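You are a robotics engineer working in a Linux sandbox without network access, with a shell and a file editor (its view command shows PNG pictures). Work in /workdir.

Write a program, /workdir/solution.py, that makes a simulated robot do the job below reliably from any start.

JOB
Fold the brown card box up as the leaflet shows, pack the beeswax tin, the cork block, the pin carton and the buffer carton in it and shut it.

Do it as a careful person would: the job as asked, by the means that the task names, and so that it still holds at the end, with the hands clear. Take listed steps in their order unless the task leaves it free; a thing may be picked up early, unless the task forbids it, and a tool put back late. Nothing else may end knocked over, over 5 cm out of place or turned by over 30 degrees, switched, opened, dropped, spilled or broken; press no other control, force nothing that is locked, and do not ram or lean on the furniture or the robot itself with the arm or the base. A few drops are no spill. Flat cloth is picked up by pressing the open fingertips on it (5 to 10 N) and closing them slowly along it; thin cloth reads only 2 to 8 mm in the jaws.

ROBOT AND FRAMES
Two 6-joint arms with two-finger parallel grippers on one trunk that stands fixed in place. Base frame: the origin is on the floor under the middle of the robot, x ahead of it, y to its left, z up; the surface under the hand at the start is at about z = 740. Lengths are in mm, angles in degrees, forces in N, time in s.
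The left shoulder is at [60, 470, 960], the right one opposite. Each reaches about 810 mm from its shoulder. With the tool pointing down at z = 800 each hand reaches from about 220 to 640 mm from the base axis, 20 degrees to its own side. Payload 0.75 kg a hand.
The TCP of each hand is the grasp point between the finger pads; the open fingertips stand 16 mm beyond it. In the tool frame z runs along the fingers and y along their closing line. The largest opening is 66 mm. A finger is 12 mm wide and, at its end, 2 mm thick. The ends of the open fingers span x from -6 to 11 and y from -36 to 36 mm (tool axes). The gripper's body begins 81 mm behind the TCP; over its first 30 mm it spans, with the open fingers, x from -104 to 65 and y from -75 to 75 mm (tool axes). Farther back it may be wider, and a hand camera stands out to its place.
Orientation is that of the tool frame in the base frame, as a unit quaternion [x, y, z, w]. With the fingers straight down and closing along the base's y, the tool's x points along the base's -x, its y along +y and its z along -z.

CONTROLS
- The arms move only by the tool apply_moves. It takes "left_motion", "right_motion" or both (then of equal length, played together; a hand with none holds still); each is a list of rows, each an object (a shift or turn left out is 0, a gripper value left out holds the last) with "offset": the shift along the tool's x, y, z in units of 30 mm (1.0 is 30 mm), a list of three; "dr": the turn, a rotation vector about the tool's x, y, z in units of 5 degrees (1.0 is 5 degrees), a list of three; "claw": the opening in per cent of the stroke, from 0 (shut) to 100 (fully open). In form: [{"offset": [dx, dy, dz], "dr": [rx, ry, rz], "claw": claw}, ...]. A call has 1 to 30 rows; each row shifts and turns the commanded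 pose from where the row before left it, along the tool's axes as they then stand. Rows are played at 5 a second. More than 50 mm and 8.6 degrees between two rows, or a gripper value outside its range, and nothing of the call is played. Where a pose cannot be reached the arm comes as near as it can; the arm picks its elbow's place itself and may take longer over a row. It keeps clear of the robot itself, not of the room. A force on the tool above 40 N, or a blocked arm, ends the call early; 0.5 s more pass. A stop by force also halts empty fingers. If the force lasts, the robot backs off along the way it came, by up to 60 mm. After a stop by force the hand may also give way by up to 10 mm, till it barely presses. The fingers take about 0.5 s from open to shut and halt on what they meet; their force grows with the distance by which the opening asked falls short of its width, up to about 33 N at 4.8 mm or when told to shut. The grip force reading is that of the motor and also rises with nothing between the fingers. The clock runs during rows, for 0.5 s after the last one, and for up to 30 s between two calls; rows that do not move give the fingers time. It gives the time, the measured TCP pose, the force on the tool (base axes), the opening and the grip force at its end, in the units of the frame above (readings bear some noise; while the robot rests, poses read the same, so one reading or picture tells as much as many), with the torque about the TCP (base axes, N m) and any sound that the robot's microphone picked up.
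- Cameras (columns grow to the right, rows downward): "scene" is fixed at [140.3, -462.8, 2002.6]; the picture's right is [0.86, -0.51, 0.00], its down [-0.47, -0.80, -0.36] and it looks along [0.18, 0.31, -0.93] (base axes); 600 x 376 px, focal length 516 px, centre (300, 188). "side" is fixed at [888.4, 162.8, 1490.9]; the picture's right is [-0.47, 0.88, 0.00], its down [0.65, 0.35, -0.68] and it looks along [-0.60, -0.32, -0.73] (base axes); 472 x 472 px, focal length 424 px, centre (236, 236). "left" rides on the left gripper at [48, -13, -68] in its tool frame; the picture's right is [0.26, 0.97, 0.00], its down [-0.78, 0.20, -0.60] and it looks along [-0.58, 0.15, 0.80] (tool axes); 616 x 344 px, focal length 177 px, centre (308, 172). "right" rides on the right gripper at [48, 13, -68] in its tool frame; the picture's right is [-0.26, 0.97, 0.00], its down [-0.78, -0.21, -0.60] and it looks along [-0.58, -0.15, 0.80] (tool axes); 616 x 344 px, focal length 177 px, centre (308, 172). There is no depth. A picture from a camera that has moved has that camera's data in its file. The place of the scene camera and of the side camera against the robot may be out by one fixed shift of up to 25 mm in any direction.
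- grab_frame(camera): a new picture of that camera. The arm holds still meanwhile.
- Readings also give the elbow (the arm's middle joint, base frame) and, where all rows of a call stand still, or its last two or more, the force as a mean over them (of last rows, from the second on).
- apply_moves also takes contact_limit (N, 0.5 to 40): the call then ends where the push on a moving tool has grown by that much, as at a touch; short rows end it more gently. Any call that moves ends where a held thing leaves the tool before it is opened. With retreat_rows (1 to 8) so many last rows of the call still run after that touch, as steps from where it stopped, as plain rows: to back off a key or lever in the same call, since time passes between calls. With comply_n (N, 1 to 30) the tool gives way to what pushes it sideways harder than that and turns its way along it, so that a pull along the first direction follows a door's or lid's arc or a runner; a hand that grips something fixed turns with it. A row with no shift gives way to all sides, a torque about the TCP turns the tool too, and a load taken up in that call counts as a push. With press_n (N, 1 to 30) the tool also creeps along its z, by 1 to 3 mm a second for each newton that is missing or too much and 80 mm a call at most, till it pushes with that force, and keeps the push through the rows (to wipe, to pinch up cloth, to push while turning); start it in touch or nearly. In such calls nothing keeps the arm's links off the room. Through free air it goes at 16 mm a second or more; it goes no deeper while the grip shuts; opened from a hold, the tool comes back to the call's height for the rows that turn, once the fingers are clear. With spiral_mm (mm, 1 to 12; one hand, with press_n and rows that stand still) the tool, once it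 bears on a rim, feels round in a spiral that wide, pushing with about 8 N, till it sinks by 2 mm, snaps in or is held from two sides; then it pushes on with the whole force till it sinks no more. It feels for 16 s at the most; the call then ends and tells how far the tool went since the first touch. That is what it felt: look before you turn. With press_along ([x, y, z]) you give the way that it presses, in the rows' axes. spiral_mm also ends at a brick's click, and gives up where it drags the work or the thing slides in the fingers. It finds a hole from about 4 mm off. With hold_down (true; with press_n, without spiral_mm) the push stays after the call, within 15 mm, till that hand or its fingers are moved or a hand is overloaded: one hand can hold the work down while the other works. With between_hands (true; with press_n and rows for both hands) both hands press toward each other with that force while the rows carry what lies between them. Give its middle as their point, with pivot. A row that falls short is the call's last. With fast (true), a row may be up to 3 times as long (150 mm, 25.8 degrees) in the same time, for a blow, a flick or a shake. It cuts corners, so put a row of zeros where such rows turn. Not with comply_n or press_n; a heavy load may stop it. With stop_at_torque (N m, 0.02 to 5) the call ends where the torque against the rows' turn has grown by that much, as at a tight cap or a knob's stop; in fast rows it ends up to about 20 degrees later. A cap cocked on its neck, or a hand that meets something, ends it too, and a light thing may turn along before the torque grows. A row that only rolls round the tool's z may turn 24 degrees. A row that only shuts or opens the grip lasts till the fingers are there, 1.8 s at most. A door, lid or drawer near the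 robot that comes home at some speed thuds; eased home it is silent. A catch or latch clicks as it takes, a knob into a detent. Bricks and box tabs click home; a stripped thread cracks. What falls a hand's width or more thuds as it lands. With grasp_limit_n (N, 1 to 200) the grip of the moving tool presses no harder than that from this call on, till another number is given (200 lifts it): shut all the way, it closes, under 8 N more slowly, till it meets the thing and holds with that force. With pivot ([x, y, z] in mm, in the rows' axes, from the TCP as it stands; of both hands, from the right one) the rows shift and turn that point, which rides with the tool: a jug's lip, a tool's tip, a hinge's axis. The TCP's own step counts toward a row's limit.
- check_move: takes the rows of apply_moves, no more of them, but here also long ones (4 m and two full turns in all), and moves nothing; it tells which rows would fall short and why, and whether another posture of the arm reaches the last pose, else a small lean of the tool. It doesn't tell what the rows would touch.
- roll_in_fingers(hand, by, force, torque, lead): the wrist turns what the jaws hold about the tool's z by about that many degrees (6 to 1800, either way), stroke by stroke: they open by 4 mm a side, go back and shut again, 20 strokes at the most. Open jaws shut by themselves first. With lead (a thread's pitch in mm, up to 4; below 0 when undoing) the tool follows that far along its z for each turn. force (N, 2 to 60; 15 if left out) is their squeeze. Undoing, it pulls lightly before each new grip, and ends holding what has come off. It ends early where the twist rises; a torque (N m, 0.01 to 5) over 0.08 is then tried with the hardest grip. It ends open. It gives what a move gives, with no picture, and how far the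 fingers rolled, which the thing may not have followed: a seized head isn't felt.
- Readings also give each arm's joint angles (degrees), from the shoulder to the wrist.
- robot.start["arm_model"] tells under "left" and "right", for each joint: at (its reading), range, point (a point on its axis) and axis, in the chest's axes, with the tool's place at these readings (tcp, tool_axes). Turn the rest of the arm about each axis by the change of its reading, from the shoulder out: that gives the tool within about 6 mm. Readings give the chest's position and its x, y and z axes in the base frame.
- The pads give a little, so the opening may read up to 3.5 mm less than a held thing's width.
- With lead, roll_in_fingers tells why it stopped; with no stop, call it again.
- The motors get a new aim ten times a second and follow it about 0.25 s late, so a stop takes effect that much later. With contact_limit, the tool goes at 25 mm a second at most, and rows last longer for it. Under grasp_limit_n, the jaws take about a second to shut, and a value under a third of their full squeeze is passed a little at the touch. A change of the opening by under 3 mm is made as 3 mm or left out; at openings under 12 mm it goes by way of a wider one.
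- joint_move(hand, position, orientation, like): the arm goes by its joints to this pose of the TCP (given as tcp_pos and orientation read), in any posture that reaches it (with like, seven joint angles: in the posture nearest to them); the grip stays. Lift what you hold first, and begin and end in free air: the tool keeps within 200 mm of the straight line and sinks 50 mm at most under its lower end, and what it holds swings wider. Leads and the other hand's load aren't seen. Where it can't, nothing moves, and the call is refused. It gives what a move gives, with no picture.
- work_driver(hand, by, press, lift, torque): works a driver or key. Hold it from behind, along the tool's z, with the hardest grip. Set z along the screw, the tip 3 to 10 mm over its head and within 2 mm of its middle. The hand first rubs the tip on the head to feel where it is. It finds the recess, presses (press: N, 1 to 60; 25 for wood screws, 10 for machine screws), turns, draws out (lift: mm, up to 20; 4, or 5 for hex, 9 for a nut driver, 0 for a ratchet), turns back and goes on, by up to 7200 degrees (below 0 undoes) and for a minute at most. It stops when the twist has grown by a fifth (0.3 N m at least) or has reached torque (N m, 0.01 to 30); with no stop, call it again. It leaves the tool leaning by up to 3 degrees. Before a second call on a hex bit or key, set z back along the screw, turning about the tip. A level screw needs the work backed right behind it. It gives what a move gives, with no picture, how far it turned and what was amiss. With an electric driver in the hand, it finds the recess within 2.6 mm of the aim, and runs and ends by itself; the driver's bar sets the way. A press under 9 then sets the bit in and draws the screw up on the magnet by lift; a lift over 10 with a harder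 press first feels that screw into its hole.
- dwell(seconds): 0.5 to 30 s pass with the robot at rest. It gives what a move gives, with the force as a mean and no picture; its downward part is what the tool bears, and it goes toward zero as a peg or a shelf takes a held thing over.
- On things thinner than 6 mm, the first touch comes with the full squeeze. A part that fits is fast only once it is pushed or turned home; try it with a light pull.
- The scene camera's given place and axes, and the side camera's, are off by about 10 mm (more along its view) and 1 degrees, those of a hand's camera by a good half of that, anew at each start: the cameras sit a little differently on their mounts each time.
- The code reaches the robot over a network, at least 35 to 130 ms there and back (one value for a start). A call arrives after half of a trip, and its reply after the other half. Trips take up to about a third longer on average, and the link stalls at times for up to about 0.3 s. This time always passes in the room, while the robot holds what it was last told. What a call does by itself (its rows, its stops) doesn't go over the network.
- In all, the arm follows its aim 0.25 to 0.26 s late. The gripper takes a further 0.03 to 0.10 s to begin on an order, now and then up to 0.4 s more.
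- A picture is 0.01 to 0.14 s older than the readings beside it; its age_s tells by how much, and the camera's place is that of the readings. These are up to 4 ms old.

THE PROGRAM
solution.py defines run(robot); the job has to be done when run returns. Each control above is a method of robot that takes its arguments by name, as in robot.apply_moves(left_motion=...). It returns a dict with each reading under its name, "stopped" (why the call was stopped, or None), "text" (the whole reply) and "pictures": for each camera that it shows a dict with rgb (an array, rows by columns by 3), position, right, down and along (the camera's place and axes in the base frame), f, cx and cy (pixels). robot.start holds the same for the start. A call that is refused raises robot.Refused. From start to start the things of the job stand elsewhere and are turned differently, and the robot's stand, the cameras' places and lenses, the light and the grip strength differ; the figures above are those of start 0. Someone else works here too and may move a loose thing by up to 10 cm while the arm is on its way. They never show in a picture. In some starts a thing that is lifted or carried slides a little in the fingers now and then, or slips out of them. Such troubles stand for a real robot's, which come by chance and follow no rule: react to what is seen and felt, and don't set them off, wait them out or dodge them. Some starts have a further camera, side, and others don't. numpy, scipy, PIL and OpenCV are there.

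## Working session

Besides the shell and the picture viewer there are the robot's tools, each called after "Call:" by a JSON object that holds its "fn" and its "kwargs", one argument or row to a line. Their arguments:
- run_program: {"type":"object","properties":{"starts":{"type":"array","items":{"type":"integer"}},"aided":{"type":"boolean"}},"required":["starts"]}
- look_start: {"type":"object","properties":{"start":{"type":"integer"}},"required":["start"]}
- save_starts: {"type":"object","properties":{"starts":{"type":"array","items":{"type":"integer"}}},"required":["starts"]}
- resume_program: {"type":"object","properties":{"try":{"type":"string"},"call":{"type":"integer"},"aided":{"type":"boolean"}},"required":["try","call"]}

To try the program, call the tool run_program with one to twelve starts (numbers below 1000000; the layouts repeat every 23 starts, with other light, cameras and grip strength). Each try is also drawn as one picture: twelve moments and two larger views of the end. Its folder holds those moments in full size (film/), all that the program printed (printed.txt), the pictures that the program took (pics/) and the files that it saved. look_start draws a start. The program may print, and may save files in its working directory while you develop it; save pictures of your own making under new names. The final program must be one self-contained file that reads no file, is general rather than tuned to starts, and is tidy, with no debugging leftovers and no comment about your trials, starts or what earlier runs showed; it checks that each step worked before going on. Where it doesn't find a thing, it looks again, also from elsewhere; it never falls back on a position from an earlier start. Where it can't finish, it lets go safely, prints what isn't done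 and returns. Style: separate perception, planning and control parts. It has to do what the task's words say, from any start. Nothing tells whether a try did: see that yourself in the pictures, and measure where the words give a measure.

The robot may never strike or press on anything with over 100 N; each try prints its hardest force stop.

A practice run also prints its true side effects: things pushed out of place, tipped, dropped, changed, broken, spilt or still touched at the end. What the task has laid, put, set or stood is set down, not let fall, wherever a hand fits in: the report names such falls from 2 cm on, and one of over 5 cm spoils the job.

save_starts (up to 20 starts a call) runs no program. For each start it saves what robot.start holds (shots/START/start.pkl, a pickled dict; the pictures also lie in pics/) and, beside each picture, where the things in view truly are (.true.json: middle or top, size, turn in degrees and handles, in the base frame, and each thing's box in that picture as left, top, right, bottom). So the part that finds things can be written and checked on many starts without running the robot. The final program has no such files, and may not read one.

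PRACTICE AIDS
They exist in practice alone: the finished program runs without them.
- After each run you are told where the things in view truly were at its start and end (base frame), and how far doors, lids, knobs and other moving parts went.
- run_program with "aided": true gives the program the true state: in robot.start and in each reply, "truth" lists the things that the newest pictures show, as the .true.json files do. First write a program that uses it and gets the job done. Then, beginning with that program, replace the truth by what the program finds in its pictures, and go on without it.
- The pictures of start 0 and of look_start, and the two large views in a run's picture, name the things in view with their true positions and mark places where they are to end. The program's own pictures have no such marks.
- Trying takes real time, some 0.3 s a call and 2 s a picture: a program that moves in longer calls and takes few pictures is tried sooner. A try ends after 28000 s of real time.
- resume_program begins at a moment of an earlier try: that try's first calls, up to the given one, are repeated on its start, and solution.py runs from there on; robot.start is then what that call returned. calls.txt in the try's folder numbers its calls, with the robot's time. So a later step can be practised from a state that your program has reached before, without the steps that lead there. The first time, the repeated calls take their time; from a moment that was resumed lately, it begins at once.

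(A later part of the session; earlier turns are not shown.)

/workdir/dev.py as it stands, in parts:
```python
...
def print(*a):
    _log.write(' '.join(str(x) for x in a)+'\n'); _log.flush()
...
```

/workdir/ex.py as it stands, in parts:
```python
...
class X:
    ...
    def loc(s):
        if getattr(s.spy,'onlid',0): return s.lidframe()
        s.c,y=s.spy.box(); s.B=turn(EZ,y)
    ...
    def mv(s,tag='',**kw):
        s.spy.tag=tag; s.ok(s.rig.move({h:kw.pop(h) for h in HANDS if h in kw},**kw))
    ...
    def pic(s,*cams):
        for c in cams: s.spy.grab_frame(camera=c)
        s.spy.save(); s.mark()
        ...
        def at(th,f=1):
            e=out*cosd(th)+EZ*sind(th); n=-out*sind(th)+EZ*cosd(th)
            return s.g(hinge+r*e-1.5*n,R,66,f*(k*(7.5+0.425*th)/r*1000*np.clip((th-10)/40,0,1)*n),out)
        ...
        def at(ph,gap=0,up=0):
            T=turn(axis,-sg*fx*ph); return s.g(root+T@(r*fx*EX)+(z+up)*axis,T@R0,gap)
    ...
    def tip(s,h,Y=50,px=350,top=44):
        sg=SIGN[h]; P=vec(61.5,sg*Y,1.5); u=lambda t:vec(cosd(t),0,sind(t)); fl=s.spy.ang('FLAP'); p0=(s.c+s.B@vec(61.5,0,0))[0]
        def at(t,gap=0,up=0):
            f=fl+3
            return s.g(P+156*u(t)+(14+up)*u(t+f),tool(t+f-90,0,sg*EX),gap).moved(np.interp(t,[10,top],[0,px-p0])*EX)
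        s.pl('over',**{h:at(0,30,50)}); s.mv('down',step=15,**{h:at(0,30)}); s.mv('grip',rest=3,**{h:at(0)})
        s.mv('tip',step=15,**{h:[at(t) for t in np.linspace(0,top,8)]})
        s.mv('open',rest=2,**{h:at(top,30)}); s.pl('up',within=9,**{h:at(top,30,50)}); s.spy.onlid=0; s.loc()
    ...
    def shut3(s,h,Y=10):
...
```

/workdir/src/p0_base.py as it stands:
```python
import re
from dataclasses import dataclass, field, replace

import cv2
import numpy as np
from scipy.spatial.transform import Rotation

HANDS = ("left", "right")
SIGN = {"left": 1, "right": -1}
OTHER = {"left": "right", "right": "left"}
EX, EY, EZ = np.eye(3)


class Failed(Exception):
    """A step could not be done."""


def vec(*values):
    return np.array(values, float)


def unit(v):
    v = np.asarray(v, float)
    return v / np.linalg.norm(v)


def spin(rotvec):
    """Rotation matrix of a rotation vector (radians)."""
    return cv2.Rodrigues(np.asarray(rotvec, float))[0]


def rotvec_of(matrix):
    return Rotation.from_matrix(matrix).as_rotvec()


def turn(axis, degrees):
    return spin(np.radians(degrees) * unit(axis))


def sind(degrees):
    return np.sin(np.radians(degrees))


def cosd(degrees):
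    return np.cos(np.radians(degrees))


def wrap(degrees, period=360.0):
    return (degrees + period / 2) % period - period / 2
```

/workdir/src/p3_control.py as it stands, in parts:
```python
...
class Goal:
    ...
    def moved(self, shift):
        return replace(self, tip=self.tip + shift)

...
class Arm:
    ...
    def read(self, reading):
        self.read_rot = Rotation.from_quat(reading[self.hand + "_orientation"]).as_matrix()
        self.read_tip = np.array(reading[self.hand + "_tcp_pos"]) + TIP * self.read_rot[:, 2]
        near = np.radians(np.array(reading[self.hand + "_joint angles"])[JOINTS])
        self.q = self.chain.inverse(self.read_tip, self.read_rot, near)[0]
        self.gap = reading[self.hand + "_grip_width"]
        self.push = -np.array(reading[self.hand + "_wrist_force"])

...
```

```bash
cd /workdir; cat dv.py; cat ex.py; cat solution.py; cat L
```

```text
"""development harness: logs every call"""
import sys,pickle,os
sys.path.insert(0,'/workdir/src')
from p0_base import *
import p3_control as C
from p3_control import Goal,Rig
np.set_printoptions(precision=1,suppress=True,linewidth=200)
SHORT={'left side':'LS','right side':'RS','left front ear':'LFE','right front ear':'RFE','left back ear':'LBE','right back ear':'RBE','front wall':'FW','wall top':'WT','inner wall':'IW','back wall':'BW','lid':'LID','lid flap':'FLAP','left lid wing':'LW','right lid wing':'RW'}
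_log=open('log.txt','w')
def log(*a):
    _log.write(' '.join(str(x) for x in a)+'\n'); _log.flush()
def f(v,n=0): return '('+','.join('%.*f'%(n,x) for x in v)+')'
class Spy:
    def __init__(s,robot,n0=0):
        s.r=robot; s.start=dict(robot.start); s.Refused=robot.Refused; s.n=n0; s.T={}; s.rig=None; s.tag=''; s.old={}; s.pics=[]; s.quiet=False; s.finger={}; s.rec=[]; s.onlid=0
        if 'arm_model' not in s.start: s.start['arm_model']=pickle.load(open('/workdir/shots/0/start.pkl','rb'))['arm_model']
        s.upd(s.start)
    def upd(s,r):
        s.now={t['name']:t for t in r.get('truth',[])}; s.T.update(s.now)
    def ang(s,k):
        n=[a for a,b in SHORT.items() if b==k][0]; return s.T.get('brown card box '+n,{}).get('now',0.)
    def box(s):
        b=s.T['brown card box']; return vec(b['centre'][0],b['centre'][1],740.),b['yaw']+90
    def state(s,all=False):
        new={}
        b=s.T.get('brown card box')
        if b: new['box']='%g,%g,%g/y%g/t%g'%(*b['centre'],b['yaw']+90,b['tilt'])
        for k,v in SHORT.items():
            if 'brown card box '+k in s.T: new[v]=('%.1f' if 0.4<abs(s.T['brown card box '+k]['now'])<20 else '%.0f')%(s.T['brown card box '+k]['now']+1e-3)
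        o=' '.join('%s=%s'%(k,v) for k,v in new.items() if (all or s.old.get(k,'0')!=v) and not (v=='-0' and s.old.get(k,'0')=='0'))
        s.old={k:('0' if v=='-0' else v) for k,v in new.items()}; return o
    def __getattr__(s,name):
        fn=getattr(s.r,name)
        def call(**kw):
            r=fn(**kw); s.n+=1; s.upd(r); o='#%d %s'%(s.n,s.tag); s.tag=''
            if name=='grab_frame':
                o+=' pic '+kw['camera']
                if s.rig: s.pics.append(dict(n=s.n,cam=kw['camera'],pic=r['pictures'][kw['camera']],truth=dict(s.T),now=list(s.now),reading={k:v for k,v in s.rig.reading.items() if k not in('pictures','text','truth','arm_model')}))
            elif s.rig:
                for h in HANDS:
                    if h+'_motion' in kw or kw.get('hand')==h:
                        a=s.rig[h]; R=Rotation.from_quat(r[h+'_orientation']).as_matrix(); tip=np.array(r[h+'_tcp_pos'])+16*R[:,2]+a.shift
                        c,y=s.frame if s.onlid else s.box() if 'brown card box' in s.T else (np.zeros(3),0); B=turn(EZ,-y)
                        fg=s.finger.get(h); off=0 if fg is None else np.sign(R[:,1]@B.T@fg)*r[h+'_grip_width']/2*R[:,1]
                        o+=' %s%s e%s P%s %s'%(h[0].upper(),f(B@(tip+off-c),1 if fg is not None else 0),f(B@(tip-a.goal.tip),1),f(-B@np.array(r[h+'_wrist_force'])),'' if r[h+'_grip_width']>64.5 or r[h+'_grip_width']<1 else 'w%.0f'%r[h+'_grip_width'])
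                extra=[l for l in r['text'].split('\n') if l and not l.startswith(('left','right','time','chest','stops so','stopped'))]
                o+=' '+' '.join(extra)[:200]
            st=s.state()
            if s.rig and name=='apply_moves':
                s.rec.append({h:dict(c=s.rig[h].command,s=s.rig[h].slip.copy(),Fff=s.rig[h].goal.force,moved=h+'_motion' in kw,opt=[k for k in kw if 'motion' not in k],stopped=r['stopped'],**{k:r[h+'_'+k] for k in('tcp_pos','orientation','wrist_force','moment','joint angles')}) for h in HANDS})
            if not s.quiet or r['stopped']: log(o,'|',st,(r['stopped'] or '')[:160])
            return r
        return call
    def save(s): pickle.dump((s.start['arm_model'],s.rec),open('rec.pkl','wb')); pickle.dump(s.pics,open('pics.pkl','wb'))
from dv import *
def tool(lx,ly,close):
    """fingers leaning by lx, ly degrees toward +X, +Y; close = direction of the tool's y"""
    z=unit([np.tan(np.radians(lx)),np.tan(np.radians(ly)),-1]); y=unit(np.array(close,float)-z*(z@close))
    return np.column_stack([np.cross(y,z),y,z])
class X:
    def __init__(s,robot,n0=0,run=None):
        s.spy=Spy(robot,n0); s.rig=Rig(s.spy); s.spy.rig=s.rig; s.snap={}
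        if run:
            import glob
            s.rig.arms,T=pickle.loads(pickle.load(open(glob.glob('/workdir/runs/%s*/snap.pkl'%run)[0],'rb'))[n0]); s.spy.T={**T,**s.spy.T}
            s.rig.take(robot.start)
        s.loc()
    def mark(s):
        s.snap[s.spy.n]=pickle.dumps((s.rig.arms,s.spy.T)); pickle.dump(s.snap,open('snap.pkl','wb'))
    def loc(s):
        if getattr(s.spy,'onlid',0): return s.lidframe()
        s.c,y=s.spy.box(); s.B=turn(EZ,y)
    def g(s,p,R,gap=0,F=(0,0,0),finger=0):
        """finger: direction (box frame) that picks the finger whose tip is at p"""
        p=np.array(p,float)
        if not np.isscalar(finger): p=p-np.sign(R[:,1]@finger)*gap/2*R[:,1]
        return Goal(s.c+s.B@p,s.B@R,gap,s.B@np.array(F,float))
    def mv(s,tag='',**kw):
        s.spy.tag=tag; s.ok(s.rig.move({h:kw.pop(h) for h in HANDS if h in kw},**kw))
    def pl(s,tag='',**kw):
        s.spy.tag=tag; s.ok(s.rig.place({h:kw.pop(h) for h in HANDS if h in kw},**kw))
    def ok(s,v):
        if not v: s.pic('scene','left','right'); raise Failed('stopped')
        s.mark()
    def pic(s,*cams):
        for c in cams: s.spy.grab_frame(camera=c)
        s.spy.save(); s.mark()
    def sync(s):
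        for h in HANDS:
            a=s.rig[h]; s.rig.jump(h,Goal(a.tip+[0,0,5],a.rot,a.gap))
        s.spy.grab_frame(camera='scene'); s.loc(); log(s.spy.state(True))
    def feel(s,tag,h,*a,**kw):
        s.spy.tag=tag; return s.rig.feel(h,*a,**kw)
    def hold(s,h,p,R,F=20):
        p=vec(p[0],p[1],3); a=s.rig[h]
        s.pl('hold',**{h:s.g(p+[0,0,7],R)})
        s.spy.tag='touch'; s.rig.land(h); s.spy.tag='press'; s.rig.press(h,F)
        s.loc()
    def lift(s,h,z=70):
        a=s.rig[h]; g=replace(a.goal,force=np.zeros(3))
        s.pl('lift',within=9,**{h:[g,g.moved(vec(0,0,740+z-g.tip[2]))]})
    def scoop(s,h,hinge,out,r,k,tilt=10,N=10,tops=(14,28,45),ly=0):
        hinge=vec(hinge[0],hinge[1],0); out=np.array(out,float); a=s.rig[h]; s.spy.finger={h:out}
        R=tool(-tilt*out[0],-tilt*out[1]+ly,EY if out@EX==0 else -EX*SIGN[h]); P=hinge+(r+7)*out
        e=lambda th:s.B@(out*cosd(th)+EZ*sind(th))
        F=lambda th:(1.0+0.8*k*min(th,7.5+0.425*th)/r*1000)*e(th+90)-N*e(th)
        for i in range(4):
            s.loc()
            s.pl('over',**{h:[s.g(P+40*EZ,R,66,finger=out),s.g(P+7*EZ,R,66,finger=out)]})
            s.spy.tag='land'; s.rig.land(h); z0=a.tip[2]
            s.feel('slide',h,a.goal.moved(-11*e(0)),step=1.5,rest=2)
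            s.mv('load',**{h:a.adopt(-N*e(0)-2*EZ)}); p0=a.tip; t=0
            for top in tops:
                g=a.goal
                s.mv('arc%d'%top,step=4,**{h:[replace(g.moved(r*(e(u)-e(t))),force=F(u)) for u in np.linspace(t,top,4)]})
                p=a.tip-p0+r*e(0); p[2]=a.tip[2]-z0; t=np.degrees(np.arctan2(p[2],p@e(0))); rr=np.hypot(p[2],p@e(0)); log('   t %.0f r %.1f'%(t,rr))
                held=rr>r-7
                if not held: log('SLIPPED'); break
            g=replace(a.goal,force=np.zeros(3))
            s.pl('off',within=9,step=10,**{h:[g.moved(8*e(0)),g.moved(22*e(0)+10*EZ)]})
            if held: return
        s.ok(False)
    def sweep(s,h,hinge,out,r0,k,peak,stops=(),r=33,wait=0,tilt=30,ly=0):
        hinge=vec(hinge[0],hinge[1],1.5); out=np.array(out,float); a=s.rig[h]; s.spy.finger={h:out}
        R=tool(-tilt*out[0],-tilt*out[1]+ly,EY if out@EX==0 else -EX*SIGN[h])
        s.pl('over',**{h:[s.g(hinge+(r0+10)*out+25*EZ,R,66,finger=out)]})
        def at(th,f=1):
            e=out*cosd(th)+EZ*sind(th); n=-out*sind(th)+EZ*cosd(th)
            return s.g(hinge+r*e-1.5*n,R,66,f*(k*(7.5+0.425*th)/r*1000*np.clip((th-10)/40,0,1)*n),out)
        s.mv('under',step=6,**{h:[s.g(hinge+(r0+8)*out+3*EZ,R,66,finger=out),at(6)]})
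        t0=6; s.at=at
        for b in (*stops,peak):
            s.mv('arc%d'%b,step=6,**{h:[at(t) for t in np.linspace(t0,b,int((b-t0)/10)+2)[1:]]}); t0=b
        if wait: s.spy.dwell(seconds=wait)
        s.pl('back',within=9,step=12,**{h:[at(t,0) for t in np.linspace(peak,55,5)]+[at(55,0).moved(s.B@(8*out+50*EZ))]})
        s.spy.finger={}
    def take_hold(s,h,X0=0,Y0=45,F=23):
        sg=SIGN[h]; o=OTHER[h]; Rh=tool(0,20*sg,EY)
        s.pl('ready',within=9,**{o:s.g((X0,-sg*Y0,80),Rh),h:s.g((X0,sg*158,80),tool(0,-12*sg,EY),66,finger=sg*EY)})
        s.hold(o,(X0,-sg*Y0),Rh,F)
    def side(s,h,peak=125):
        sg=SIGN[h]; s.take_hold(h)
        s.scoop(h,(0,sg*106.5),sg*EY,43.2,0.0062)
        s.sweep(h,(0,sg*106.5),sg*EY,43.2,0.0062,peak,wait=30)
        s.lift(OTHER[h])
    def ear(s,h,fx,peak=150,r=30,z=24,lean=4,stops=(),wait=20):
        sg=SIGN[h]; axis=turn(EX,-sg*lean)@EZ; root=vec(fx*58.3,sg*106.5,1.5); R0=turn(EX,-sg*lean)@tool(0,0,EY)
        def at(ph,gap=0,up=0):
            T=turn(axis,-sg*fx*ph); return s.g(root+T@(r*fx*EX)+(z+up)*axis,T@R0,gap)
        ph0=s.spy.ang(h[0].upper()+('FE' if fx<0 else 'BE'))
        s.pl('over',**{h:[at(ph0,50,50).moved(s.B@(6*sg*EY))]})
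        s.mv('down',**{h:[at(ph0,50).moved(s.B@(6*sg*EY))]},step=15)
        s.mv('grip',**{h:[at(ph0,20),at(ph0)]},rest=3)
        for b in (*stops,peak):
            s.mv('ear%d'%b,**{h:[at(p) for p in np.linspace(ph0,b,int((b-ph0)/12)+2)[1:]]}); ph0=b
        s.spy.dwell(seconds=wait)
        s.mv('back',**{h:[at(p) for p in np.linspace(peak,75,4)[1:]]})
        s.mv('open',**{h:[at(75,30)]},rest=3)
        s.pl('up',within=9,**{h:[at(75,30,60)]})
    def pitch(s,top=90,L0=43,Xg=-15,zg=21,F=8,extra=4,xs=(410,395,274)):
        hinge=vec(-61.5,0,1.5); h0=(s.c+s.B@hinge)[0]
        def at(h,ps,gap=0,f=0,up=0,back=False):
            sg=SIGN[h]; S=turn(EX,-sg*10); T=turn(EY,-ps); R=S@tool(-L0,0,EY)
            p=vec(Xg,sg*106.5,1.5)+zg*S@EZ-up*R[:,2]
            dx=(np.interp(ps,[12,55],[xs[2],xs[1]]) if back else np.interp(ps,[10,36,45,top],[h0,xs[0],xs[0],xs[1]]))-h0
            return s.g(hinge+T@(p-hinge),turn(EY,-np.interp(ps,[15,40],[0,extra]))@T@R,gap,-f*EZ).moved(dx*EX)
        both=lambda fn:{h:fn(h) for h in HANDS}
        s.pl('over',**both(lambda h:[at(h,0,36,up=70)]))
        s.mv('down',step=15,**both(lambda h:[at(h,0,36)]))
        s.mv('grip',rest=3,**both(lambda h:[at(h,0)]))
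        a=0
        for b in (28,45,65,top):
            s.mv('pitch%d'%b,swing=4,step=12,**both(lambda h:[at(h,p,0,np.interp(p,[35,70],[0,F])) for p in np.linspace(a,b,5)[1:]])); a=b
        s.pic('side'); s.spy.dwell(seconds=30)
        s.mv('return',swing=4,**both(lambda h:[at(h,p,back=True) for p in np.linspace(top,5,18)[1:]]))
        s.mv('open',rest=2,**both(lambda h:[at(h,5,30,back=True)]))
        s.pl('up',within=9,**both(lambda h:[replace(at(h,15,30,back=True),tip=s.rig[h].goal.tip+[10,0,70])]))
    def roll(s,h,Y=40,rB=26,d=14):
        from p1_model import panel_frames
        sg=SIGN[h]; o=OTHER[h]; Rh=tool(-10,22*sg,EY); R=lambda l:tool(l,-10*sg,sg*EX)
        s.pl('ready',within=9,**{o:s.g((22,-sg*52,90),Rh),h:s.g((-90,sg*(Y+20),130),R(-12),66)})
        s.hold(o,(22,-sg*52),Rh,20); s.spy.finger={h:-EX}; fw0=s.spy.ang('FW')
        def on(fw,al,r,off):
            T,t=panel_frames({'front wall':fw,'wall top':min(al*.7,90),'inner wall':al-min(al*.7,90)})['inner wall']
            return T@vec(-111.1-r,sg*Y,-off)+t,T@EZ
        def edge(fw,F=0,out=0):
            l=np.interp(fw,[fw0,88],[-12,12]); E,n=on(fw,0,39.4,0)
            return s.g(E-d*vec(-sind(l+4),0,cosd(l+4))-out*EX,R(l),66,F*n,-EX)
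        def pad(al,l,F):
            B,n=on(84,al,rB,1); return s.g(B,R(l),66,F*n,-EX)
        s.pl('over',**{h:[edge(fw0,0,8).moved(vec(6,0,35)),edge(fw0,0,8)]})
        s.mv('fw',step=6,swing=4,**{h:[edge(t,3) for t in np.linspace(fw0,84,6)]})
        s.mv('p50',step=6,**{h:[pad(15,18,4),pad(30,22,4),pad(50,25,5)]})
        s.mv('p100',step=6,**{h:[pad(70,25,5),pad(90,25,6)]}); s.spy.dwell(seconds=30)
        s.pl('back',within=9,**{h:[pad(60,25,0),pad(30,22,0),pad(30,22,0).moved(vec(-45,0,0)),pad(30,22,0).moved(vec(-50,0,40))]})
        s.pic('side',o); s.loc()
        fw0=s.spy.ang('FW'); al0=s.spy.ang('WT')+s.spy.ang('IW'); s.spy.finger={h:EX}
        def at(fw,al,xA=None,lean=0,off=2,F=0,Fx=0):
            B,n=on(fw,al,rB,off)
            return s.g(B,R(lean),0 if xA is None else np.clip((B[0]-xA)/cosd(lean),0,66),F*n+Fx*EX,EX)
        s.pl('over',**{h:[at(fw0,al0,None,20,14).moved(40*EZ),at(fw0,al0,None,20,14)]})
        s.mv('a45',step=6,**{h:[at(fw0,al0,None,20,2,2),at((fw0+84)/2,al0+8,None,20,2,3),at(84,al0+18,None,20,2,4)]})
        s.mv('a90',step=6,**{h:[at(84,75,-84,17,1,F=5),at(84,90,-84,15,0,F=6)]})
        s.mv('a120',step=5,**{h:[at(87,105,-74,15,0,F=8),at(90,120,-66,12,0,F=8)]}); s.pic('side',o)
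    def tuck(s,h,tag,pts,Y=40,**kw):
        """pts: (inner finger X, z, outer finger X, lean, Fx, Fz)"""
        sg=SIGN[h]; s.spy.finger={h:EX}
        s.mv(tag,step=4,swing=3,**kw,**{h:[s.g((x,sg*Y,z),tool(l,-10*sg,sg*EX),max(0,(x-xa)/cosd(l)),(fx,0,fz),EX) for x,z,xa,l,fx,fz in pts]})
    def unroll(s,h):
        s.tuck(h,'rot',[(-58,19,-58,-8,4,0)],rest=2)
        s.mv('open',rest=2,**{h:replace(s.rig[h].goal,gap=30,force=np.zeros(3))}); s.spy.finger={}
        s.lift(h,100); o=OTHER[h]; s.mv('drag',step=8,**{o:s.rig[o].goal.moved(vec(-28,0,0))}); s.lift(o,100); s.loc()
    def backear(s,h,peak=148,r=37,z=29,wait=20):
        sg=SIGN[h]; o=OTHER[h]; root=vec(58.3,sg*106.5,0); Rh=tool(0,22*sg,EY)
        def at(ph,gap=0,up=0):
            T=turn(EZ,-sg*ph); return s.g(root+T@(r*EX)+(z+up)*EZ,T@tool(15,0,EY),gap)
        s.pl('ready',within=9,**{o:s.g((-10,-sg*48,90),Rh),h:at(0,36,60)})
        s.hold(o,(-10,-sg*48),Rh,15)
        s.pl('over',**{h:at(0,36,30)})
        s.mv('down',**{h:[at(0,36)]},step=15)
        s.mv('grip',**{h:[at(0)]},rest=3)
        s.mv('ear',**{h:[at(p) for p in np.linspace(0,peak,14)[1:]]})
        s.spy.dwell(seconds=wait)
        s.mv('back',**{h:[at(p) for p in np.linspace(peak,92,6)[1:]]})
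        s.mv('open',**{h:[at(92,24)]},rest=3)
        s.pl('up',within=9,**{h:[at(92,24,60)]}); s.lift(o,90)
    def lidframe(s):
        t=s.spy.T['brown card box back wall']; y=-unit(vec(*t['axis'][:2],0)); s.B=np.column_stack([np.cross(y,EZ),y,EZ]); s.c=vec(*t['pivot'][:2],740)-61.5*s.B[:,0]; s.spy.frame=s.c,np.degrees(np.arctan2(s.B[1,0],s.B[0,0]))
    def pitch2(s,top=92,L0=40,Xg=15,zg=22,F=7,hx=288,rest=46):
        hinge=vec(61.5,0,1.5); h0=(s.c+s.B@hinge)[0]
        def at(h,ps,gap=0,f=0,up=0,back=False):
            sg=SIGN[h]; T=turn(EY,ps); R=turn(EX,-sg*3)@tool(L0,0,EY)
            p=vec(Xg,sg*106.5,zg)-up*R[:,2]
            dx=(hx if back else np.interp(ps,[8,50],[h0,hx]))-h0
            return s.g(hinge+T@(p-hinge),T@R,gap,-f*EZ).moved(dx*EX)
        both=lambda fn:{h:fn(h) for h in HANDS}
        s.pl('high',within=9,**both(lambda h:[s.g((0,SIGN[h]*120,130),tool(10,0,EY),36)]))
        s.pl('over',**both(lambda h:[at(h,0,36).moved(45*EZ)]))
        s.mv('down',step=15,**both(lambda h:[at(h,0,36)]))
        s.mv('grip',rest=3,**both(lambda h:[at(h,0)]))
        a=0
        for b in (20,45,65,top):
            s.mv('pitch%d'%b,swing=4,step=12,**both(lambda h:[at(h,p,0,np.interp(p,[35,70],[0,F])) for p in np.linspace(a,b,5)[1:]])); a=b
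        s.pic('side'); s.spy.dwell(seconds=30)
        s.mv('return',swing=4,**both(lambda h:[at(h,p,back=True) for p in np.linspace(top,rest,10)[1:]]))
        s.mv('open',rest=2,**both(lambda h:[at(h,rest,30,back=True)]))
        s.pl('up',within=9,**both(lambda h:[at(h,rest,30,up=70,back=True)]))
    def wing(s,h,peak=140):
        sg=SIGN[h]; o=OTHER[h]; Rh=tool(0,20*sg,EY)
        s.pl('ready',within=9,**{o:s.g((174,-sg*45,80),Rh),h:s.g((174,sg*150,80),tool(0,-12*sg,EY),66,finger=sg*EY)})
        s.hold(o,(174,-sg*45),Rh,23)
        s.scoop(h,(174,sg*102),sg*EY,35,0.0055)
        s.sweep(h,(174,sg*102),sg*EY,35,0.0055,peak,r=26,wait=30,stops=(90,))
        s.lift(o)
    def flap(s,h,peak=130):
        sg=SIGN[h]; o=OTHER[h]; Rh=tool(10,22*sg,EY)
        s.pl('ready',within=9,**{o:s.g((160,-sg*50,80),Rh),h:s.g((255,sg*40,80),tool(-10,-10*sg,-sg*EX),66,finger=EX)})
        s.hold(o,(160,-sg*50),Rh,23)
        s.scoop(h,(217.5,sg*30),EX,35,0.0065,ly=-10*sg)
        s.sweep(h,(217.5,sg*30),EX,35,0.0065,peak,r=26,wait=30,stops=(90,),tilt=22,ly=-12*sg)
        s.lift(o)
    def touch(s,h,z=-2):
        """sink by position till the tip stalls"""
        a=s.rig[h]; s.mv('sink',step=4,**{h:a.goal.moved(z*EZ)})
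        for _ in range(6):
            z0=a.tip[2]; s.mv('sink',**{h:a.goal.moved(-3*EZ)})
            if a.push[2]<-9 or (z0-a.tip[2]<0.7 and a.tip[2]-a.goal.tip[2]>3): return
    def scoop2(s,h,hinge,out,r,M,tilt=10,N=14,tops=(15,30,45),ly=0,back=0.4):
        hinge=vec(hinge[0],hinge[1],0); out=np.array(out,float); a=s.rig[h]; s.spy.finger={h:out}; o=OTHER[h]; b=s.rig[o]
        R=tool(-tilt*out[0],-tilt*out[1]+ly,EY if out@EX==0 else -EX*SIGN[h]); P=hinge+(r+7)*out
        e=lambda th:s.B@(out*cosd(th)+EZ*sind(th))
        F=lambda th:M*min(th/12,1)*(0.7+0.3*th/90)/r*1000*e(th+90)-N*e(th); held0=b.goal
        for i in range(3):
            s.loc()
            s.pl('over',**{h:[s.g(P+40*EZ,R,66,finger=out),s.g(P+7*EZ,R,66,finger=out)]})
            s.touch(h,-7); z0=a.tip[2]; g=a.adopt(-4*EZ)
            s.mv('slide',step=2,**{h:replace(g.moved(-7*e(0)),force=-4*EZ-3*e(0))})
            s.mv('load',**{h:replace(a.goal,force=-3*EZ-N*e(0)),o:replace(held0,force=held0.force+back*N*e(0))}); p0=a.tip; t=0
            a.adopt(a.goal.force)
            for top in tops:
                g=a.goal
                s.mv('arc%d'%top,step=4,**{h:[replace(g.moved(r*(e(u)-e(t))),force=F(u)) for u in np.linspace(t,top,4)]})
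                p=a.tip-p0+r*e(0); p[2]=a.tip[2]-z0; t=np.degrees(np.arctan2(p[2],p@e(0))); rr=np.hypot(p[2],p@e(0)); log('   t %.0f r %.1f'%(t,rr))
                held=rr>r-9
                if not held: log('SLIPPED'); break
            g=replace(a.goal,force=np.zeros(3))
            s.mv('off',step=10,**{h:[g.moved(8*e(0)),g.moved(22*e(0)+10*EZ)],o:held0})
            if held: return
        s.ok(False)
    def sweep2(s,h,hinge,out,r0,M,peak,stops=(),r=26,wait=30,tilt=30,ly=0,t0=6):
        hinge=vec(hinge[0],hinge[1],1.5); out=np.array(out,float); a=s.rig[h]; s.spy.finger={h:out}
        R=tool(-tilt*out[0],-tilt*out[1]+ly,EY if out@EX==0 else -EX*SIGN[h])
        def at(th,f=1):
            e=out*cosd(th)+EZ*sind(th); n=-out*sind(th)+EZ*cosd(th)
            return s.g(hinge+r*e-1.5*n,R,66,f*(M*(0.7+0.3*th/90)/r*1000*np.clip((th-5)/40,0,1)*n),out)
        if t0<10:
            s.pl('over',**{h:[s.g(hinge+(r0+10)*out+25*EZ,R,66,finger=out)]})
            s.mv('under',step=6,**{h:[s.g(hinge+(r0+8)*out+3*EZ,R,66,finger=out),at(t0)]})
        for b in (*stops,peak):
            s.mv('arc%d'%b,step=6,**{h:[at(t) for t in np.linspace(t0,b,int((b-t0)/10)+2)[1:]]}); t0=b
        if wait: s.spy.dwell(seconds=wait)
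        s.mv('back',step=12,**{h:[at(t,0) for t in np.linspace(peak,55,5)]+[at(55,0).moved(s.B@(8*out+50*EZ))]})
        s.spy.finger={}
    def wing2(s,h,peak=135):
        sg=SIGN[h]; o=OTHER[h]; Rh=tool(0,20*sg,EY)
        s.rig.jump(o,s.g((174,-sg*60,90),Rh)); s.rig.jump(h,s.g((174,sg*155,80),tool(0,-12*sg,EY),66,finger=sg*EY))
        s.mv('gap',**{h:replace(s.rig[h].goal,gap=66),o:replace(s.rig[o].goal,gap=0)})
        s.hold(o,(174,-sg*45),Rh,23)
        s.scoop2(h,(174,sg*102),sg*EY,35,0.2)
        s.sweep2(h,(174,sg*102),sg*EY,35,0.2,peak,stops=(60,90))
        s.lift(o)
    def flap2(s,h,Y=40,peak=132,px=305,wait=30):
        sg=SIGN[h]; o=OTHER[h]; Rh=tool(0,22*sg,EY); s.loc(); b0=s.spy.ang('BW'); P=vec(61.5,sg*Y,1.5)
        u=lambda t:vec(cosd(t),0,sind(t)); R=lambda l,ly=0:tool(l,-sg*ly,sg*EX)
        E=P+191*u(b0)
        s.rig.jump(o,s.g((-15,-sg*55,100),Rh)); s.mv('gap',**{o:replace(s.rig[o].goal,gap=0)})
        s.hold(o,(-15,-sg*55),Rh,15); s.spy.finger={h:EX}
        s.rig.jump(h,s.g(E+[-30,0,45],R(5,15),66)); 
        s.pl('down',within=6,**{h:[s.g(E+[14,0,20],R(3,15),66,finger=EX),s.g(E+[14,0,-26],R(0,15),66,finger=EX)]})
        s.mv('raise',step=12,**{h:[s.g(P+164*u(t)+2*u(t-90),R(np.interp(t,[b0,72],[0,-14]),np.interp(t,[b0,72],[15,0])),66,finger=EX) for t in np.linspace(b0+4,72,5)]})
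        s.mv('grip',**{h:[s.g(P+164*u(72)+2*u(-18),R(-16),g,finger=EX) for g in (50,35,20,4)]+[s.g(P+164*u(72),R(-16),0)]},rest=3); s.spy.finger={}
        s.pic('side'); s.lift(o,90); s.pl('away',within=9,**{o:s.g((40,-sg*200,140),Rh)})
        s.flap3(h,Y,peak,px,wait)
    def flap3(s,h,Y=40,peak=132,px=315,wait=30):
        sg=SIGN[h]; P=vec(61.5,sg*Y,1.5); u=lambda t:vec(cosd(t),0,sind(t)); R=lambda l,ly=0:tool(l,-sg*ly,sg*EX)
        p0=(s.c+s.B@vec(61.5,0,0))[0]
        def at(t,fl,gap=0,up=0):
            f=np.interp(fl,[2,15],[0,4])
            return s.g(P+156*u(t)+(8+up)*u(t+fl),R(t+fl-90),gap,-f*EZ*(gap==0)).moved((px-p0)*EX)
        s.mv('carry',step=15,**{h:at(72,2)})
        for a,b in((72,50),(50,25),(25,3)):
            s.mv('lower',step=15,swing=4,**{h:[at(t,np.interp(t,[3,25,50,72],[peak,85,40,2])) for t in np.linspace(a,b,5)]})
        s.pic('side'); s.spy.dwell(seconds=wait)
        s.mv('back',**{h:[at(2,f) for f in np.linspace(peak,80,6)]})
        s.mv('open',rest=2,**{h:at(2,80,24)}); s.pl('up',within=9,**{h:at(2,80,24,60)})
    def flatten(s,h,peak=168,Y=50,r=27,wait=30):
        sg=SIGN[h]; a=s.rig[h]; H=vec(217.5,sg*Y,1.5); u=lambda t:vec(cosd(t),0,sind(t))
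        def at(th,off=1.5,f=1): return s.g(H+r*u(th)-off*u(th+90),tool(np.interp(th,[80,150],[0,15]),-12*sg,sg*EX),0,f*np.interp(th,[80,130,170],[0,9,12])*u(th+90))
        s.pl('over',within=5,**{h:[at(80,22).moved(50*EZ),at(80,22)]})
        for a0,b in((80,130),(130,peak)): s.mv('flat',step=6,**{h:[at(t) for t in np.linspace(a0,b,5)]})
        s.spy.dwell(seconds=wait)
        s.mv('back',step=12,**{h:[at(t,4,0) for t in np.linspace(peak,90,5)]+[at(90,10,0).moved(50*EZ)]})
    def tip(s,h,Y=50,px=350,top=44):
        sg=SIGN[h]; P=vec(61.5,sg*Y,1.5); u=lambda t:vec(cosd(t),0,sind(t)); fl=s.spy.ang('FLAP'); p0=(s.c+s.B@vec(61.5,0,0))[0]
        def at(t,gap=0,up=0):
            f=fl+3
            return s.g(P+156*u(t)+(14+up)*u(t+f),tool(t+f-90,0,sg*EX),gap).moved(np.interp(t,[10,top],[0,px-p0])*EX)
        s.pl('over',**{h:at(0,30,50)}); s.mv('down',step=15,**{h:at(0,30)}); s.mv('grip',rest=3,**{h:at(0)})
        s.mv('tip',step=15,**{h:[at(t) for t in np.linspace(0,top,8)]})
        s.mv('open',rest=2,**{h:at(top,30)}); s.pl('up',within=9,**{h:at(top,30,50)}); s.spy.onlid=0; s.loc()
    def shut(s,h,Y=45,z=3):
        sg=SIGN[h]; o=OTHER[h]; s.loc(); P=vec(61.5,sg*Y,1.5); u=lambda t:vec(cosd(t),0,sind(t)); b0=s.spy.ang('BW'); R=lambda l:tool(l,0,sg*EX)
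        Rh=tool(25,24*sg,EY); s.rig.jump(o,s.g((-20,-sg*80,110),Rh)); s.mv('gap',**{o:replace(s.rig[o].goal,gap=0)})
        s.hold(o,(5,-sg*58),Rh,12); s.spy.finger={h:EX}; H=P+157*u(b0)
        s.rig.jump(h,s.g(H+[-20,0,70],R(0)))
        s.pl('down',within=6,**{h:[s.g(H+[14,0,45],R(0),66,finger=EX),s.g(H+[14,0,-16],R(0),66,finger=EX)]})
        s.mv('raise',step=12,**{h:[s.g(P+157*u(t)+[2,0,-16],R(np.interp(t,[55,88],[0,-18])),66,np.interp(t,[b0,90],[0,2])*u(t+90),finger=EX) for t in np.linspace(b0+2,88,8)]})
        def at(g,gap=23,l=None,F=None,b=90):
            e=u(180-g); l=np.interp(g,[0,15,35,90],[-5,0,22,-26]) if l is None else l
            F=np.interp(g,[0,40,60,85],[4,4,4,3])*u(np.interp(g,[0,40,85],[-95,-100,-130])) if F is None else F
            return s.g(P+43.2*u(b)+100*e+1.5*u(90-g),R(l),gap,F,finger=EX)
        s.mv('vee',step=8,**{h:[at(84,66,F=-2*EX),at(84,40,F=-2*EX),at(84,23,F=-2*EX),at(80)]},rest=2); s.pic('side')
        g=replace(s.rig[o].goal,force=np.zeros(3)); s.pl('leave',within=9,**{o:[g,g.moved(-120*g.rot[:,2])]}); s.pl('leave',within=9,**{o:s.g((-40,-sg*200,160),Rh)})
        a=80
        for b in (60,40,25,15,8,0):
            s.mv('lid%d'%b,step=8,swing=4,**{h:[at(t) for t in np.linspace(a,b,4)]}); a=b
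        s.pic('side'); s.mv('press',**{h:at(0,F=-12*EZ)},rest=2); s.spy.dwell(seconds=10); s.pic('side')
        s.mv('ease',**{h:at(0,F=0*EZ)},rest=2); s.mv('ease',**{h:at(8,F=0*EZ)},rest=2);  s.mv('ease',**{h:at(25,F=0*EZ)},rest=2)
        s.pl('up',within=9,**{h:s.rig[h].goal.moved(60*EZ)}); s.spy.dwell(seconds=10)
    def shut2(s,h,Y=45,F=14):
        sg=SIGN[h]; o=OTHER[h]; s.loc(); P=vec(61.5,-sg*Y,1.5); u=lambda t:vec(cosd(t),0,sind(t)); b0=s.spy.ang('BW')
        Rh=tool(0,55*sg,-sg*EX); b=s.rig[o]; T=vec(-18,-sg*94,46)
        s.rig.jump(o,s.g(T+[0,-sg*20,60],Rh)); s.pl('over',**{o:s.g(T+[0,0,8],Rh,36)})
        s.touch(o,-8); b.adopt(-4*EZ); s.rig.press(o,F); s.loc()
        R=lambda ly:tool(0,-sg*ly,EY); H=P+157*u(b0)
        s.rig.jump(h,s.g(H+[-10,0,70],R(25))); s.mv('gap',**{h:replace(s.rig[h].goal,gap=0)})
        s.pl('down',within=6,**{h:[s.g(H+[24,0,45],R(25)),s.g(H+[24,0,-20],R(25))]})
        s.mv('raise',step=12,**{h:[s.g(P+157*u(t)+[11,0,-20],R(25),0,np.interp(t,[b0,90],[0,2])*u(t+90)) for t in np.linspace(b0+2,90,8)]})
        def at(g,F=None,ly=None):
            F=3*u(np.interp(g,[0,45,90],[-100,-115,-170])) if F is None else F
            return s.g(P*[1,np.interp(g,[10,45],[0,1]),1]*0+P+43.2*EZ+93*u(180-g)+1.5*u(90-g)+np.interp(g,[74,90],[5.5,10])*EX,R(25),0,F)
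        s.mv('lid70',step=8,**{h:[at(t) for t in np.linspace(88,70,4)]}); s.mv('lid48',step=8,**{h:[at(t) for t in np.linspace(70,48,4)]}); s.pic('side')
        g=replace(b.goal,force=np.zeros(3)); s.pl('leave',within=9,**{o:[g,g.moved(6*EZ),g.moved(-60*g.rot[:,2]+10*EZ)]})
        a=48
        for c in (35,25,15,8,0):
            s.mv('lid%d'%c,step=8,swing=4,**{h:[at(t) for t in np.linspace(a,c,4)]}); a=c
        s.pic('side'); s.mv('press',**{h:at(0,F=-12*EZ)},rest=2); s.spy.dwell(seconds=10); s.pic('side')
        s.mv('ease',**{h:at(0,F=0*EZ)},rest=2); s.mv('ease',**{h:at(8,F=0*EZ)},rest=2);  s.mv('ease',**{h:at(25,F=0*EZ)},rest=2)
        s.pl('up',within=9,**{h:s.rig[h].goal.moved(60*EZ)}); s.spy.dwell(seconds=10)
    def shut3(s,h,Y=10):
        sg=SIGN[h]; o=OTHER[h]; s.loc(); P=vec(61.5,sg*Y,1.5); u=lambda t:vec(cosd(t),0,sind(t)); b0=s.spy.ang('BW')
        Rh=tool(37,0,EY); b=s.rig[o]; T=vec(5,-sg*106.5,24); oh=lambda gap,up=0:s.g(T+up*vec(-.3,0,1),Rh,gap)
        s.rig.jump(o,oh(30,80)); s.pl('over',**{o:oh(30,45)}); s.mv('down',step=15,**{o:oh(30)}); s.mv('grip',rest=3,**{o:oh(0)}); s.loc()
        def at(t,out=0,F=None):
            H=P+43.2*u(min(t,90))+114*u(t); l=np.interp(t,[50,65,80,100,162,168,176],[18,33,48,54,54,40,20]); R=tool(l,0,EY)
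            if F is None: F=np.interp(t,[b0,55,78,120,150],[0,1,5,5,4])*u(np.interp(t,[55,78,115,160],[-150,-116,-98,-95]))
            k=np.clip((t-158)/6,0,1); p=H+(1-k)*(20*R[:,2]-11.3*R[:,0])+k*(-20*u(t)+1.5*u(t-90)-5.5*R[:,0])
            return s.g(p+out*EX,R,0,F)
        s.rig.jump(h,at(b0,10).moved(85*EZ)); s.mv('gap',**{h:replace(s.rig[h].goal,gap=0)})
        s.pl('down',within=6,**{h:[at(b0,14).moved(60*EZ),at(b0,14)]})
        s.mv('raise',step=12,**{h:[at(t) for t in np.linspace(b0,80,8)]}); s.mv('raise',step=12,**{h:[at(t) for t in np.linspace(80,112,8)]}); s.pic('side')
        s.mv('open',rest=2,**{o:oh(24)}); s.pl('leave',within=9,**{o:[oh(24).moved(s.B@vec(-28,0,36)),oh(24).moved(s.B@vec(-30,-sg*110,50))]})
        a=112
        for c in (130,145,155,162,168,174,180):
            s.mv('lid%d'%c,step=8,swing=4,**{h:[at(t) for t in np.linspace(a,c,4)]}); a=c
        s.pic('side'); s.mv('press',**{h:at(180,F=-12*EZ)},rest=2); s.spy.dwell(seconds=10); s.pic('side')
        s.mv('ease',**{h:at(180,F=0*EZ)},rest=2); s.mv('ease',**{h:at(172,F=0*EZ)},rest=2);  s.mv('ease',**{h:at(155,F=0*EZ)},rest=2)
        s.pl('up',within=9,**{h:s.rig[h].goal.moved(60*EZ)}); s.spy.dwell(seconds=10)
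import sys; sys.path.insert(0,'/workdir')
from ex import *
def run(robot):
    x=X(robot,292,'051'); g=x.rig['right'].goal; up=replace(g,force=np.zeros(3)); u=lambda t:vec(cosd(t),0,sind(t))
    arc=[up.moved(x.B@(93*(u(t)-u(180)))) for t in (180,170,160,150,140)]
    for n in (3,8):
        for i in range(n): x.spy.dwell(seconds=30)
        x.mv('ease',step=8,right=arc,rest=3); x.spy.dwell(seconds=5); x.mv('press',step=8,right=arc[::-1]+[g])
    x.mv('ease',step=8,right=arc,rest=3); x.spy.dwell(seconds=30); x.pic('scene')
#!/bin/bash
d=$(ls -d /workdir/runs/${1:-}* | tail -1); cat $d/log.txt
```

```bash
cd /workdir; ls runs | tail -30; ls v; ls shots/18 shots/18/pics; python3 -c "
import json
d=json.load(open('shots/18/pics/'+[f for f in __import__('os').listdir('shots/18/pics') if 'scene.true' in f][0]))
for t in (d if isinstance(d,list) else d.get('things',d)): print(t)
" | cut -c1-420
```

```text
023_start18
024_start18
025_start18
026_start18
027_start18
028_start18
029_start18
030_start18
031_start18
032_start18
033_start18
034_start18
035_start18
036_start18
037_start18
038_start18
039_start18
040_start18
041_start18
042_start18
043_start18
044_start18
045_start18
046_start18
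047_start18
048_start18
049_start18
050_start18
051_start18
052_start18
a.png
b.png
m0.png
m1.png
m2.png
shots/18:
pics
start.pkl

shots/18/pics:
000_left.json
000_left.png
000_left.true.json
000_right.json
000_right.png
000_right.true.json
000_scene.json
000_scene.png
000_scene.true.json
000_side.json
000_side.png
000_side.true.json
{'name': 'brown card box', 'centre': [319.0, -54.0, 741.0], 'size': [213.0, 123.0, 3.0], 'yaw': -85.0, 'tilt': 0, 'foot_top_z': [740.0, 743.0], 'box': [251, 162, 344, 239]}
{'name': 'beeswax tin', 'centre': [325.0, 183.0, 758.0], 'size': [51.0, 51.0, 18.0], 'yaw': 134.0, 'tilt': 0, 'foot_top_z': [749.0, 767.0], 'box': [215, 140, 234, 160]}
{'name': 'brown card box inside', 'top': [321.0, -54.0, 743.0], 'size': [186.0, 86.0], 'yaw': -85.0}
{'name': 'cork block', 'centre': [385.0, 240.0, 758.0], 'size': [56.0, 36.0, 18.0], 'yaw': 142.0, 'tilt': 0, 'foot_top_z': [749.0, 767.0], 'box': [208, 116, 232, 132]}
{'name': 'pin carton', 'centre': [312.0, -390.0, 758.0], 'size': [56.0, 36.0, 18.0], 'yaw': 54.0, 'tilt': 0, 'foot_top_z': [749.0, 767.0], 'box': [398, 258, 422, 285]}
{'name': 'buffer carton', 'centre': [384.0, -433.0, 758.0], 'size': [56.0, 36.0, 18.0], 'yaw': 65.0, 'tilt': 0, 'foot_top_z': [749.0, 767.0]}
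{'name': 'brown card box left side', 'centre': [308.0, 74.0, 741.0], 'moves': 'turns', 'axis': [1.0, 0.08, 0.0], 'pivot': [310.0, 52.0, 741.0], 'now': 0.0, 'shut_open': [90.0, 0.0], 'box': [238, 156, 273, 200]}
{'name': 'brown card box left back ear', 'centre': [391.0, 80.0, 741.0], 'handles': [[410.0, 73.0, 741.0]], 'moves': 'turns', 'axis': [0.08, -1.0, 0.0], 'pivot': [366.0, 79.0, 741.0], 'now': 0.0, 'shut_open': [90.0, 0.0], 'box': [260, 142, 280, 162]}
{'name': 'brown card box left front ear', 'centre': [223.0, 67.0, 741.0], 'handles': [[203.0, 56.0, 741.0]], 'moves': 'turns', 'axis': [-0.08, 1.0, 0.0], 'pivot': [250.0, 70.0, 741.0], 'now': -0.0, 'shut_open': [90.0, 0.0], 'box': [231, 193, 250, 218]}
{'name': 'finish goods board', 'centre': [360.0, 216.0, 744.0], 'size': [120.0, 180.0, 9.0], 'yaw': 134.0, 'tilt': 0, 'foot_top_z': [740.0, 749.0], 'box': [197, 108, 250, 171]}
{'name': 'brown card box right side', 'centre': [330.0, -182.0, 741.0], 'moves': 'turns', 'axis': [-1.0, -0.08, 0.0], 'pivot': [328.0, -160.0, 741.0], 'now': 0.0, 'shut_open': [90.0, 0.0], 'box': [323, 199, 358, 246]}
{'name': 'brown card box left lid wing', 'centre': [473.0, 77.0, 741.0], 'handles': [[481.0, 89.0, 741.0]], 'moves': 'turns', 'axis': [1.0, 0.08, 0.0], 'pivot': [471.0, 61.0, 741.0], 'now': 0.0, 'shut_open': [90.0, 0.0], 'box': [279, 116, 300, 147]}
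{'name': 'brown card box back wall', 'centre': [402.0, -47.0, 741.0], 'moves': 'turns', 'axis': [0.08, -1.0, 0.0], 'pivot': [380.0, -49.0, 741.0], 'now': -0.0, 'shut_open': [90.0, 0.0], 'box': [273, 148, 351, 197]}
{'name': 'brown card box right back ear', 'centre': [412.0, -174.0, 741.0], 'handles': [[430.0, -169.0, 741.0]], 'moves': 'turns', 'axis': [0.08, -1.0, 0.0], 'pivot': [388.0, -177.0, 741.0], 'now': 0.0, 'shut_open': [90.0, 0.0], 'box': [345, 183, 362, 205]}
{'name': 'brown card box right front ear', 'centre': [245.0, -188.0, 741.0], 'handles': [[223.0, -186.0, 741.0]], 'moves': 'turns', 'axis': [-0.08, 1.0, 0.0], 'pivot': [272.0, -187.0, 741.0], 'now': -0.0, 'shut_open': [90.0, 0.0], 'box': [314, 238, 337, 263]}
{'name': 'brown card box front wall', 'centre': [236.0, -61.0, 741.0], 'moves': 'turns', 'axis': [-0.08, 1.0, 0.0], 'pivot': [258.0, -59.0, 741.0], 'now': -0.0, 'shut_open': [90.0, 0.0], 'box': [242, 201, 322, 254]}
```

```bash
cd /workdir; ./L 051 | tail -40; ./L 052 | head -20; ls runs/052*; cat runs/052*/calls.txt | tail -30
```

```text
#265 over R(203,-50,63) e(-0.1,-0.1,-0.9) P(-5,-3,2) w31  | box=285,-64,782/y8/t42 LS=89 RS=89 LFE=90 RFE=90 LBE=84 RBE=88 FW=89 WT=80 IW=99 BW=42 FLAP=100 LW=100 RW=93 
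#266 down R(212,-50,14) e(-2.2,-0.2,-1.2) P(4,2,-2) w31  |  
#267 grip R(213,-50,14) e(-0.8,-0.2,-1.6) P(3,2,-2) w2  | box=283,-65,782/y8/t42 FLAP=102 
#268 tip R(234,-59,117) e(0.4,0.7,-0.6) P(-4,-4,2) w2  | box=351,-66,743/y7/t1 LBE=85 BW=45 
#269 open R(234,-60,118) e(0.4,0.1,0.1) P(-3,-3,2) w30  | box=352,-66,741/y7/t0 FLAP=101 
#270 up R(191,-58,146) e(0.1,1.7,1.6) P(-3,-2,3) w30  |  
#271  pic scene |  
#272  L(-22,112,97) e(-114.4,-72.5,-52.0) P(1,-4,-0)   |  
#273 over L(-9,106,68) e(-0.2,-0.5,-1.4) P(1,-4,-1) w30  |  
#274 down L(4,105,24) e(-1.5,-1.5,0.4) P(1,-3,-2) w30  |  
#275 grip L(4,105,24) e(-1.1,-2.2,-0.2) P(0,-3,-1) w2  | box=354,-67,742/y8/t0 
#276  R(196,-45,172) e(89.1,1.6,28.1) P(7,5,2) w30  | box=354,-67,743/y8/t1 
#277 gap R(196,-44,173) e(-0.1,0.7,0.3) P(-0,-0,-1)   |  
#278 down R(201,-44,95) e(-0.7,0.6,-2.8) P(-1,-1,-1)   | box=355,-67,743/y8/t1 
#279 raise R(109,-42,150) e(-4.3,-0.3,-1.5) P(-4,-3,-1)   | box=353,-68,741/y7/t0 LBE=88 BW=75 LID=4.5 
#280 raise R(41,-44,148) e(-3.0,-0.4,-0.1) P(-2,-3,-3)   | LBE=90 BW=91 LID=17.8 
#281  pic side |  
#282 open L(4,107,24) e(-0.1,-0.1,0.0) P(0,-5,-1) w24  | LID=17.9 
#283 leave L(-29,215,74) e(-1.2,-1.4,0.1) P(0,2,2) w24  | RBE=90 LID=18.1 
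#284 lid130 R(2,-45,126) e(-4.1,0.3,-3.5) P(0,0,-5)   | box=360,-66,741/y7/t0 LID=40 
#285 lid145 R(-19,-47,103) e(-4.1,-1.3,-4.4) P(0,1,-4)   | box=361,-66,741/y7/t0 LID=56 
#286 lid155 R(-28,-49,86) e(-2.5,-3.1,-4.4) P(-1,-1,-4)   | LID=66 FLAP=100 
#287 lid162 R(-33,-49,75) e(-2.4,-3.8,-4.1) P(-1,-0,-3)   | LID=73 
#288 lid168 R(-35,-45,67) e(-2.8,0.8,-1.9) P(-1,0,0)   | LID=78 
#289 lid174 R(-34,-46,56) e(-1.9,-1.2,-2.0) P(2,2,-2)   | box=360,-67,742/y7/t0 LID=85 
#290 lid180 R(-33,-46,45) e(-3.1,-2.5,-2.7) P(1,0,-4)   | box=358,-69,741/y6/t0 LID=91 
#291  pic side |  
#292 press R(-33,-47,41) e(-4.3,-3.9,-6.7) P(-2,-2,-8)   | box=357,-70,741/y6/t0 RS=90 LID=93 
#293   | box=357,-71,741/y6/t0 FLAP=101 
#294  pic side |  
#295 ease R(-30,-46,51) e(0.4,0.6,2.6) P(-0,0,2)   | box=359,-66,741/y6/t0 RBE=89 BW=87 LID=92 FLAP=100 
#296 ease R(-31,-45,63) e(-0.3,0.0,1.2) P(-3,-3,1)   | box=360,-67,741/y6/t0 BW=86 LID=85 
#297 ease R(-24,-47,90) e(-0.6,-1.8,-0.6) P(-0,-1,-2)   | BW=84 LID=71 
#298 up R(-17,-44,150) e(-1.4,-0.3,0.1) P(-0,1,2)   | box=355,-70,741/y3/t0 LS=90 RBE=88 LID=55 
#299   |  
#300  pic scene |  
#301  pic side |  
#302  pic right |  
#293   | box=334,-64,741/y4/t0 LS=89 RS=89 LFE=90 RFE=90 LBE=85 RBE=88 FW=89 WT=80 IW=99 BW=45 FLAP=100 LW=100 RW=93 
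#294   |  
#295   |  
#296 ease R(16,-52,110) e(-1.3,-0.7,2.1) P(-0,0,3)   | FLAP=101 
#297   |  
#298 press R(-11,-59,36) e(-6.5,-8.2,-12.3) P(-0,1,-1)   |  
#299   |  
#300   |  
#301   |  
#302   |  
#303   |  
#304   |  
#305   |  
#306   |  
#307 ease R(17,-51,110) e(-0.6,0.3,1.8) P(0,-1,2)   |  
#308   |  
#309 press R(-11,-59,37) e(-6.7,-7.6,-10.6) P(-0,-0,-2)   |  
#310 ease R(16,-51,108) e(-1.3,-0.1,0.6) P(-0,-1,3)   |  
#311   |  
#312  pic scene |  
calls.txt
film
film.png
log.txt
pics
pics.pkl
printed.txt
rec.pkl
snap.pkl
solution.py
283 821.4 s apply_moves
284 823.4 s apply_moves
285 825.4 s apply_moves
286 826.8 s apply_moves
287 828.2 s apply_moves
288 830.3 s apply_moves
289 832.3 s apply_moves
290 833.9 s apply_moves
291 834.0 s grab_frame
292 835.4 s apply_moves
293 866.0 s dwell
294 896.5 s dwell
295 927.1 s dwell
296 931.1 s apply_moves
297 936.7 s dwell
298 940.4 s apply_moves
299 971.0 s dwell
300 1001.6 s dwell
301 1032.2 s dwell
302 1062.8 s dwell
303 1093.3 s dwell
304 1123.9 s dwell
305 1154.5 s dwell
306 1185.1 s dwell
307 1189.1 s apply_moves
308 1194.7 s dwell
309 1198.2 s apply_moves
310 1202.3 s apply_moves
311 1232.8 s dwell
312 1232.9 s grab_frame
```

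```bash
cd /workdir; python3 -c "
import json
d=json.load(open('shots/18/pics/000_scene.true.json'))
for t in (d if isinstance(d,list) else d.get('things',d))[16:]: print(t)
" | cut -c1-330
python3 - <<'E'
s=open('/workdir/ex.py').read()
s=s.replace("def shut3(s,h,Y=10):","def shut3(s,h,Y=10,holds=()):")
i=s.rindex("s.pic('side'); s.mv('press'")
s=s[:i]+'''s.pic('side'); s.at=at
        for n in holds:
            s.mv('press',step=8,**{h:[at(t) for t in (160,168,174,180)]+[at(180,F=-10*EZ)]},rest=2)
            for i in range(n): s.spy.dwell(seconds=30)
            s.mv('ease',step=8,**{h:[at(t,F=0*EZ) for t in (180,172,164)]+[at(164,F=0*EZ).moved(s.B@(100*(u(t)-u(164)))) for t in (155,145,135,125)]},rest=3); s.spy.dwell(seconds=5)
            s.mv('again',step=8,**{h:[at(164).moved(s.B@(100*(u(t)-u(164)))) for t in (135,145,155,164)]})
'''
open('/workdir/ex.py','w').write(s)
E
cat > solution.py <<'E'
import sys; sys.path.insert(0,'/workdir')
from ex import *
def run(robot):
    x=X(robot,264,'050'); x.spy.onlid=1; x.loc(); x.tip('right',px=402); x.pic('scene'); x.shut3('right',Y=45,holds=(0,1,4,12))
E
```

```text
(no output)
```

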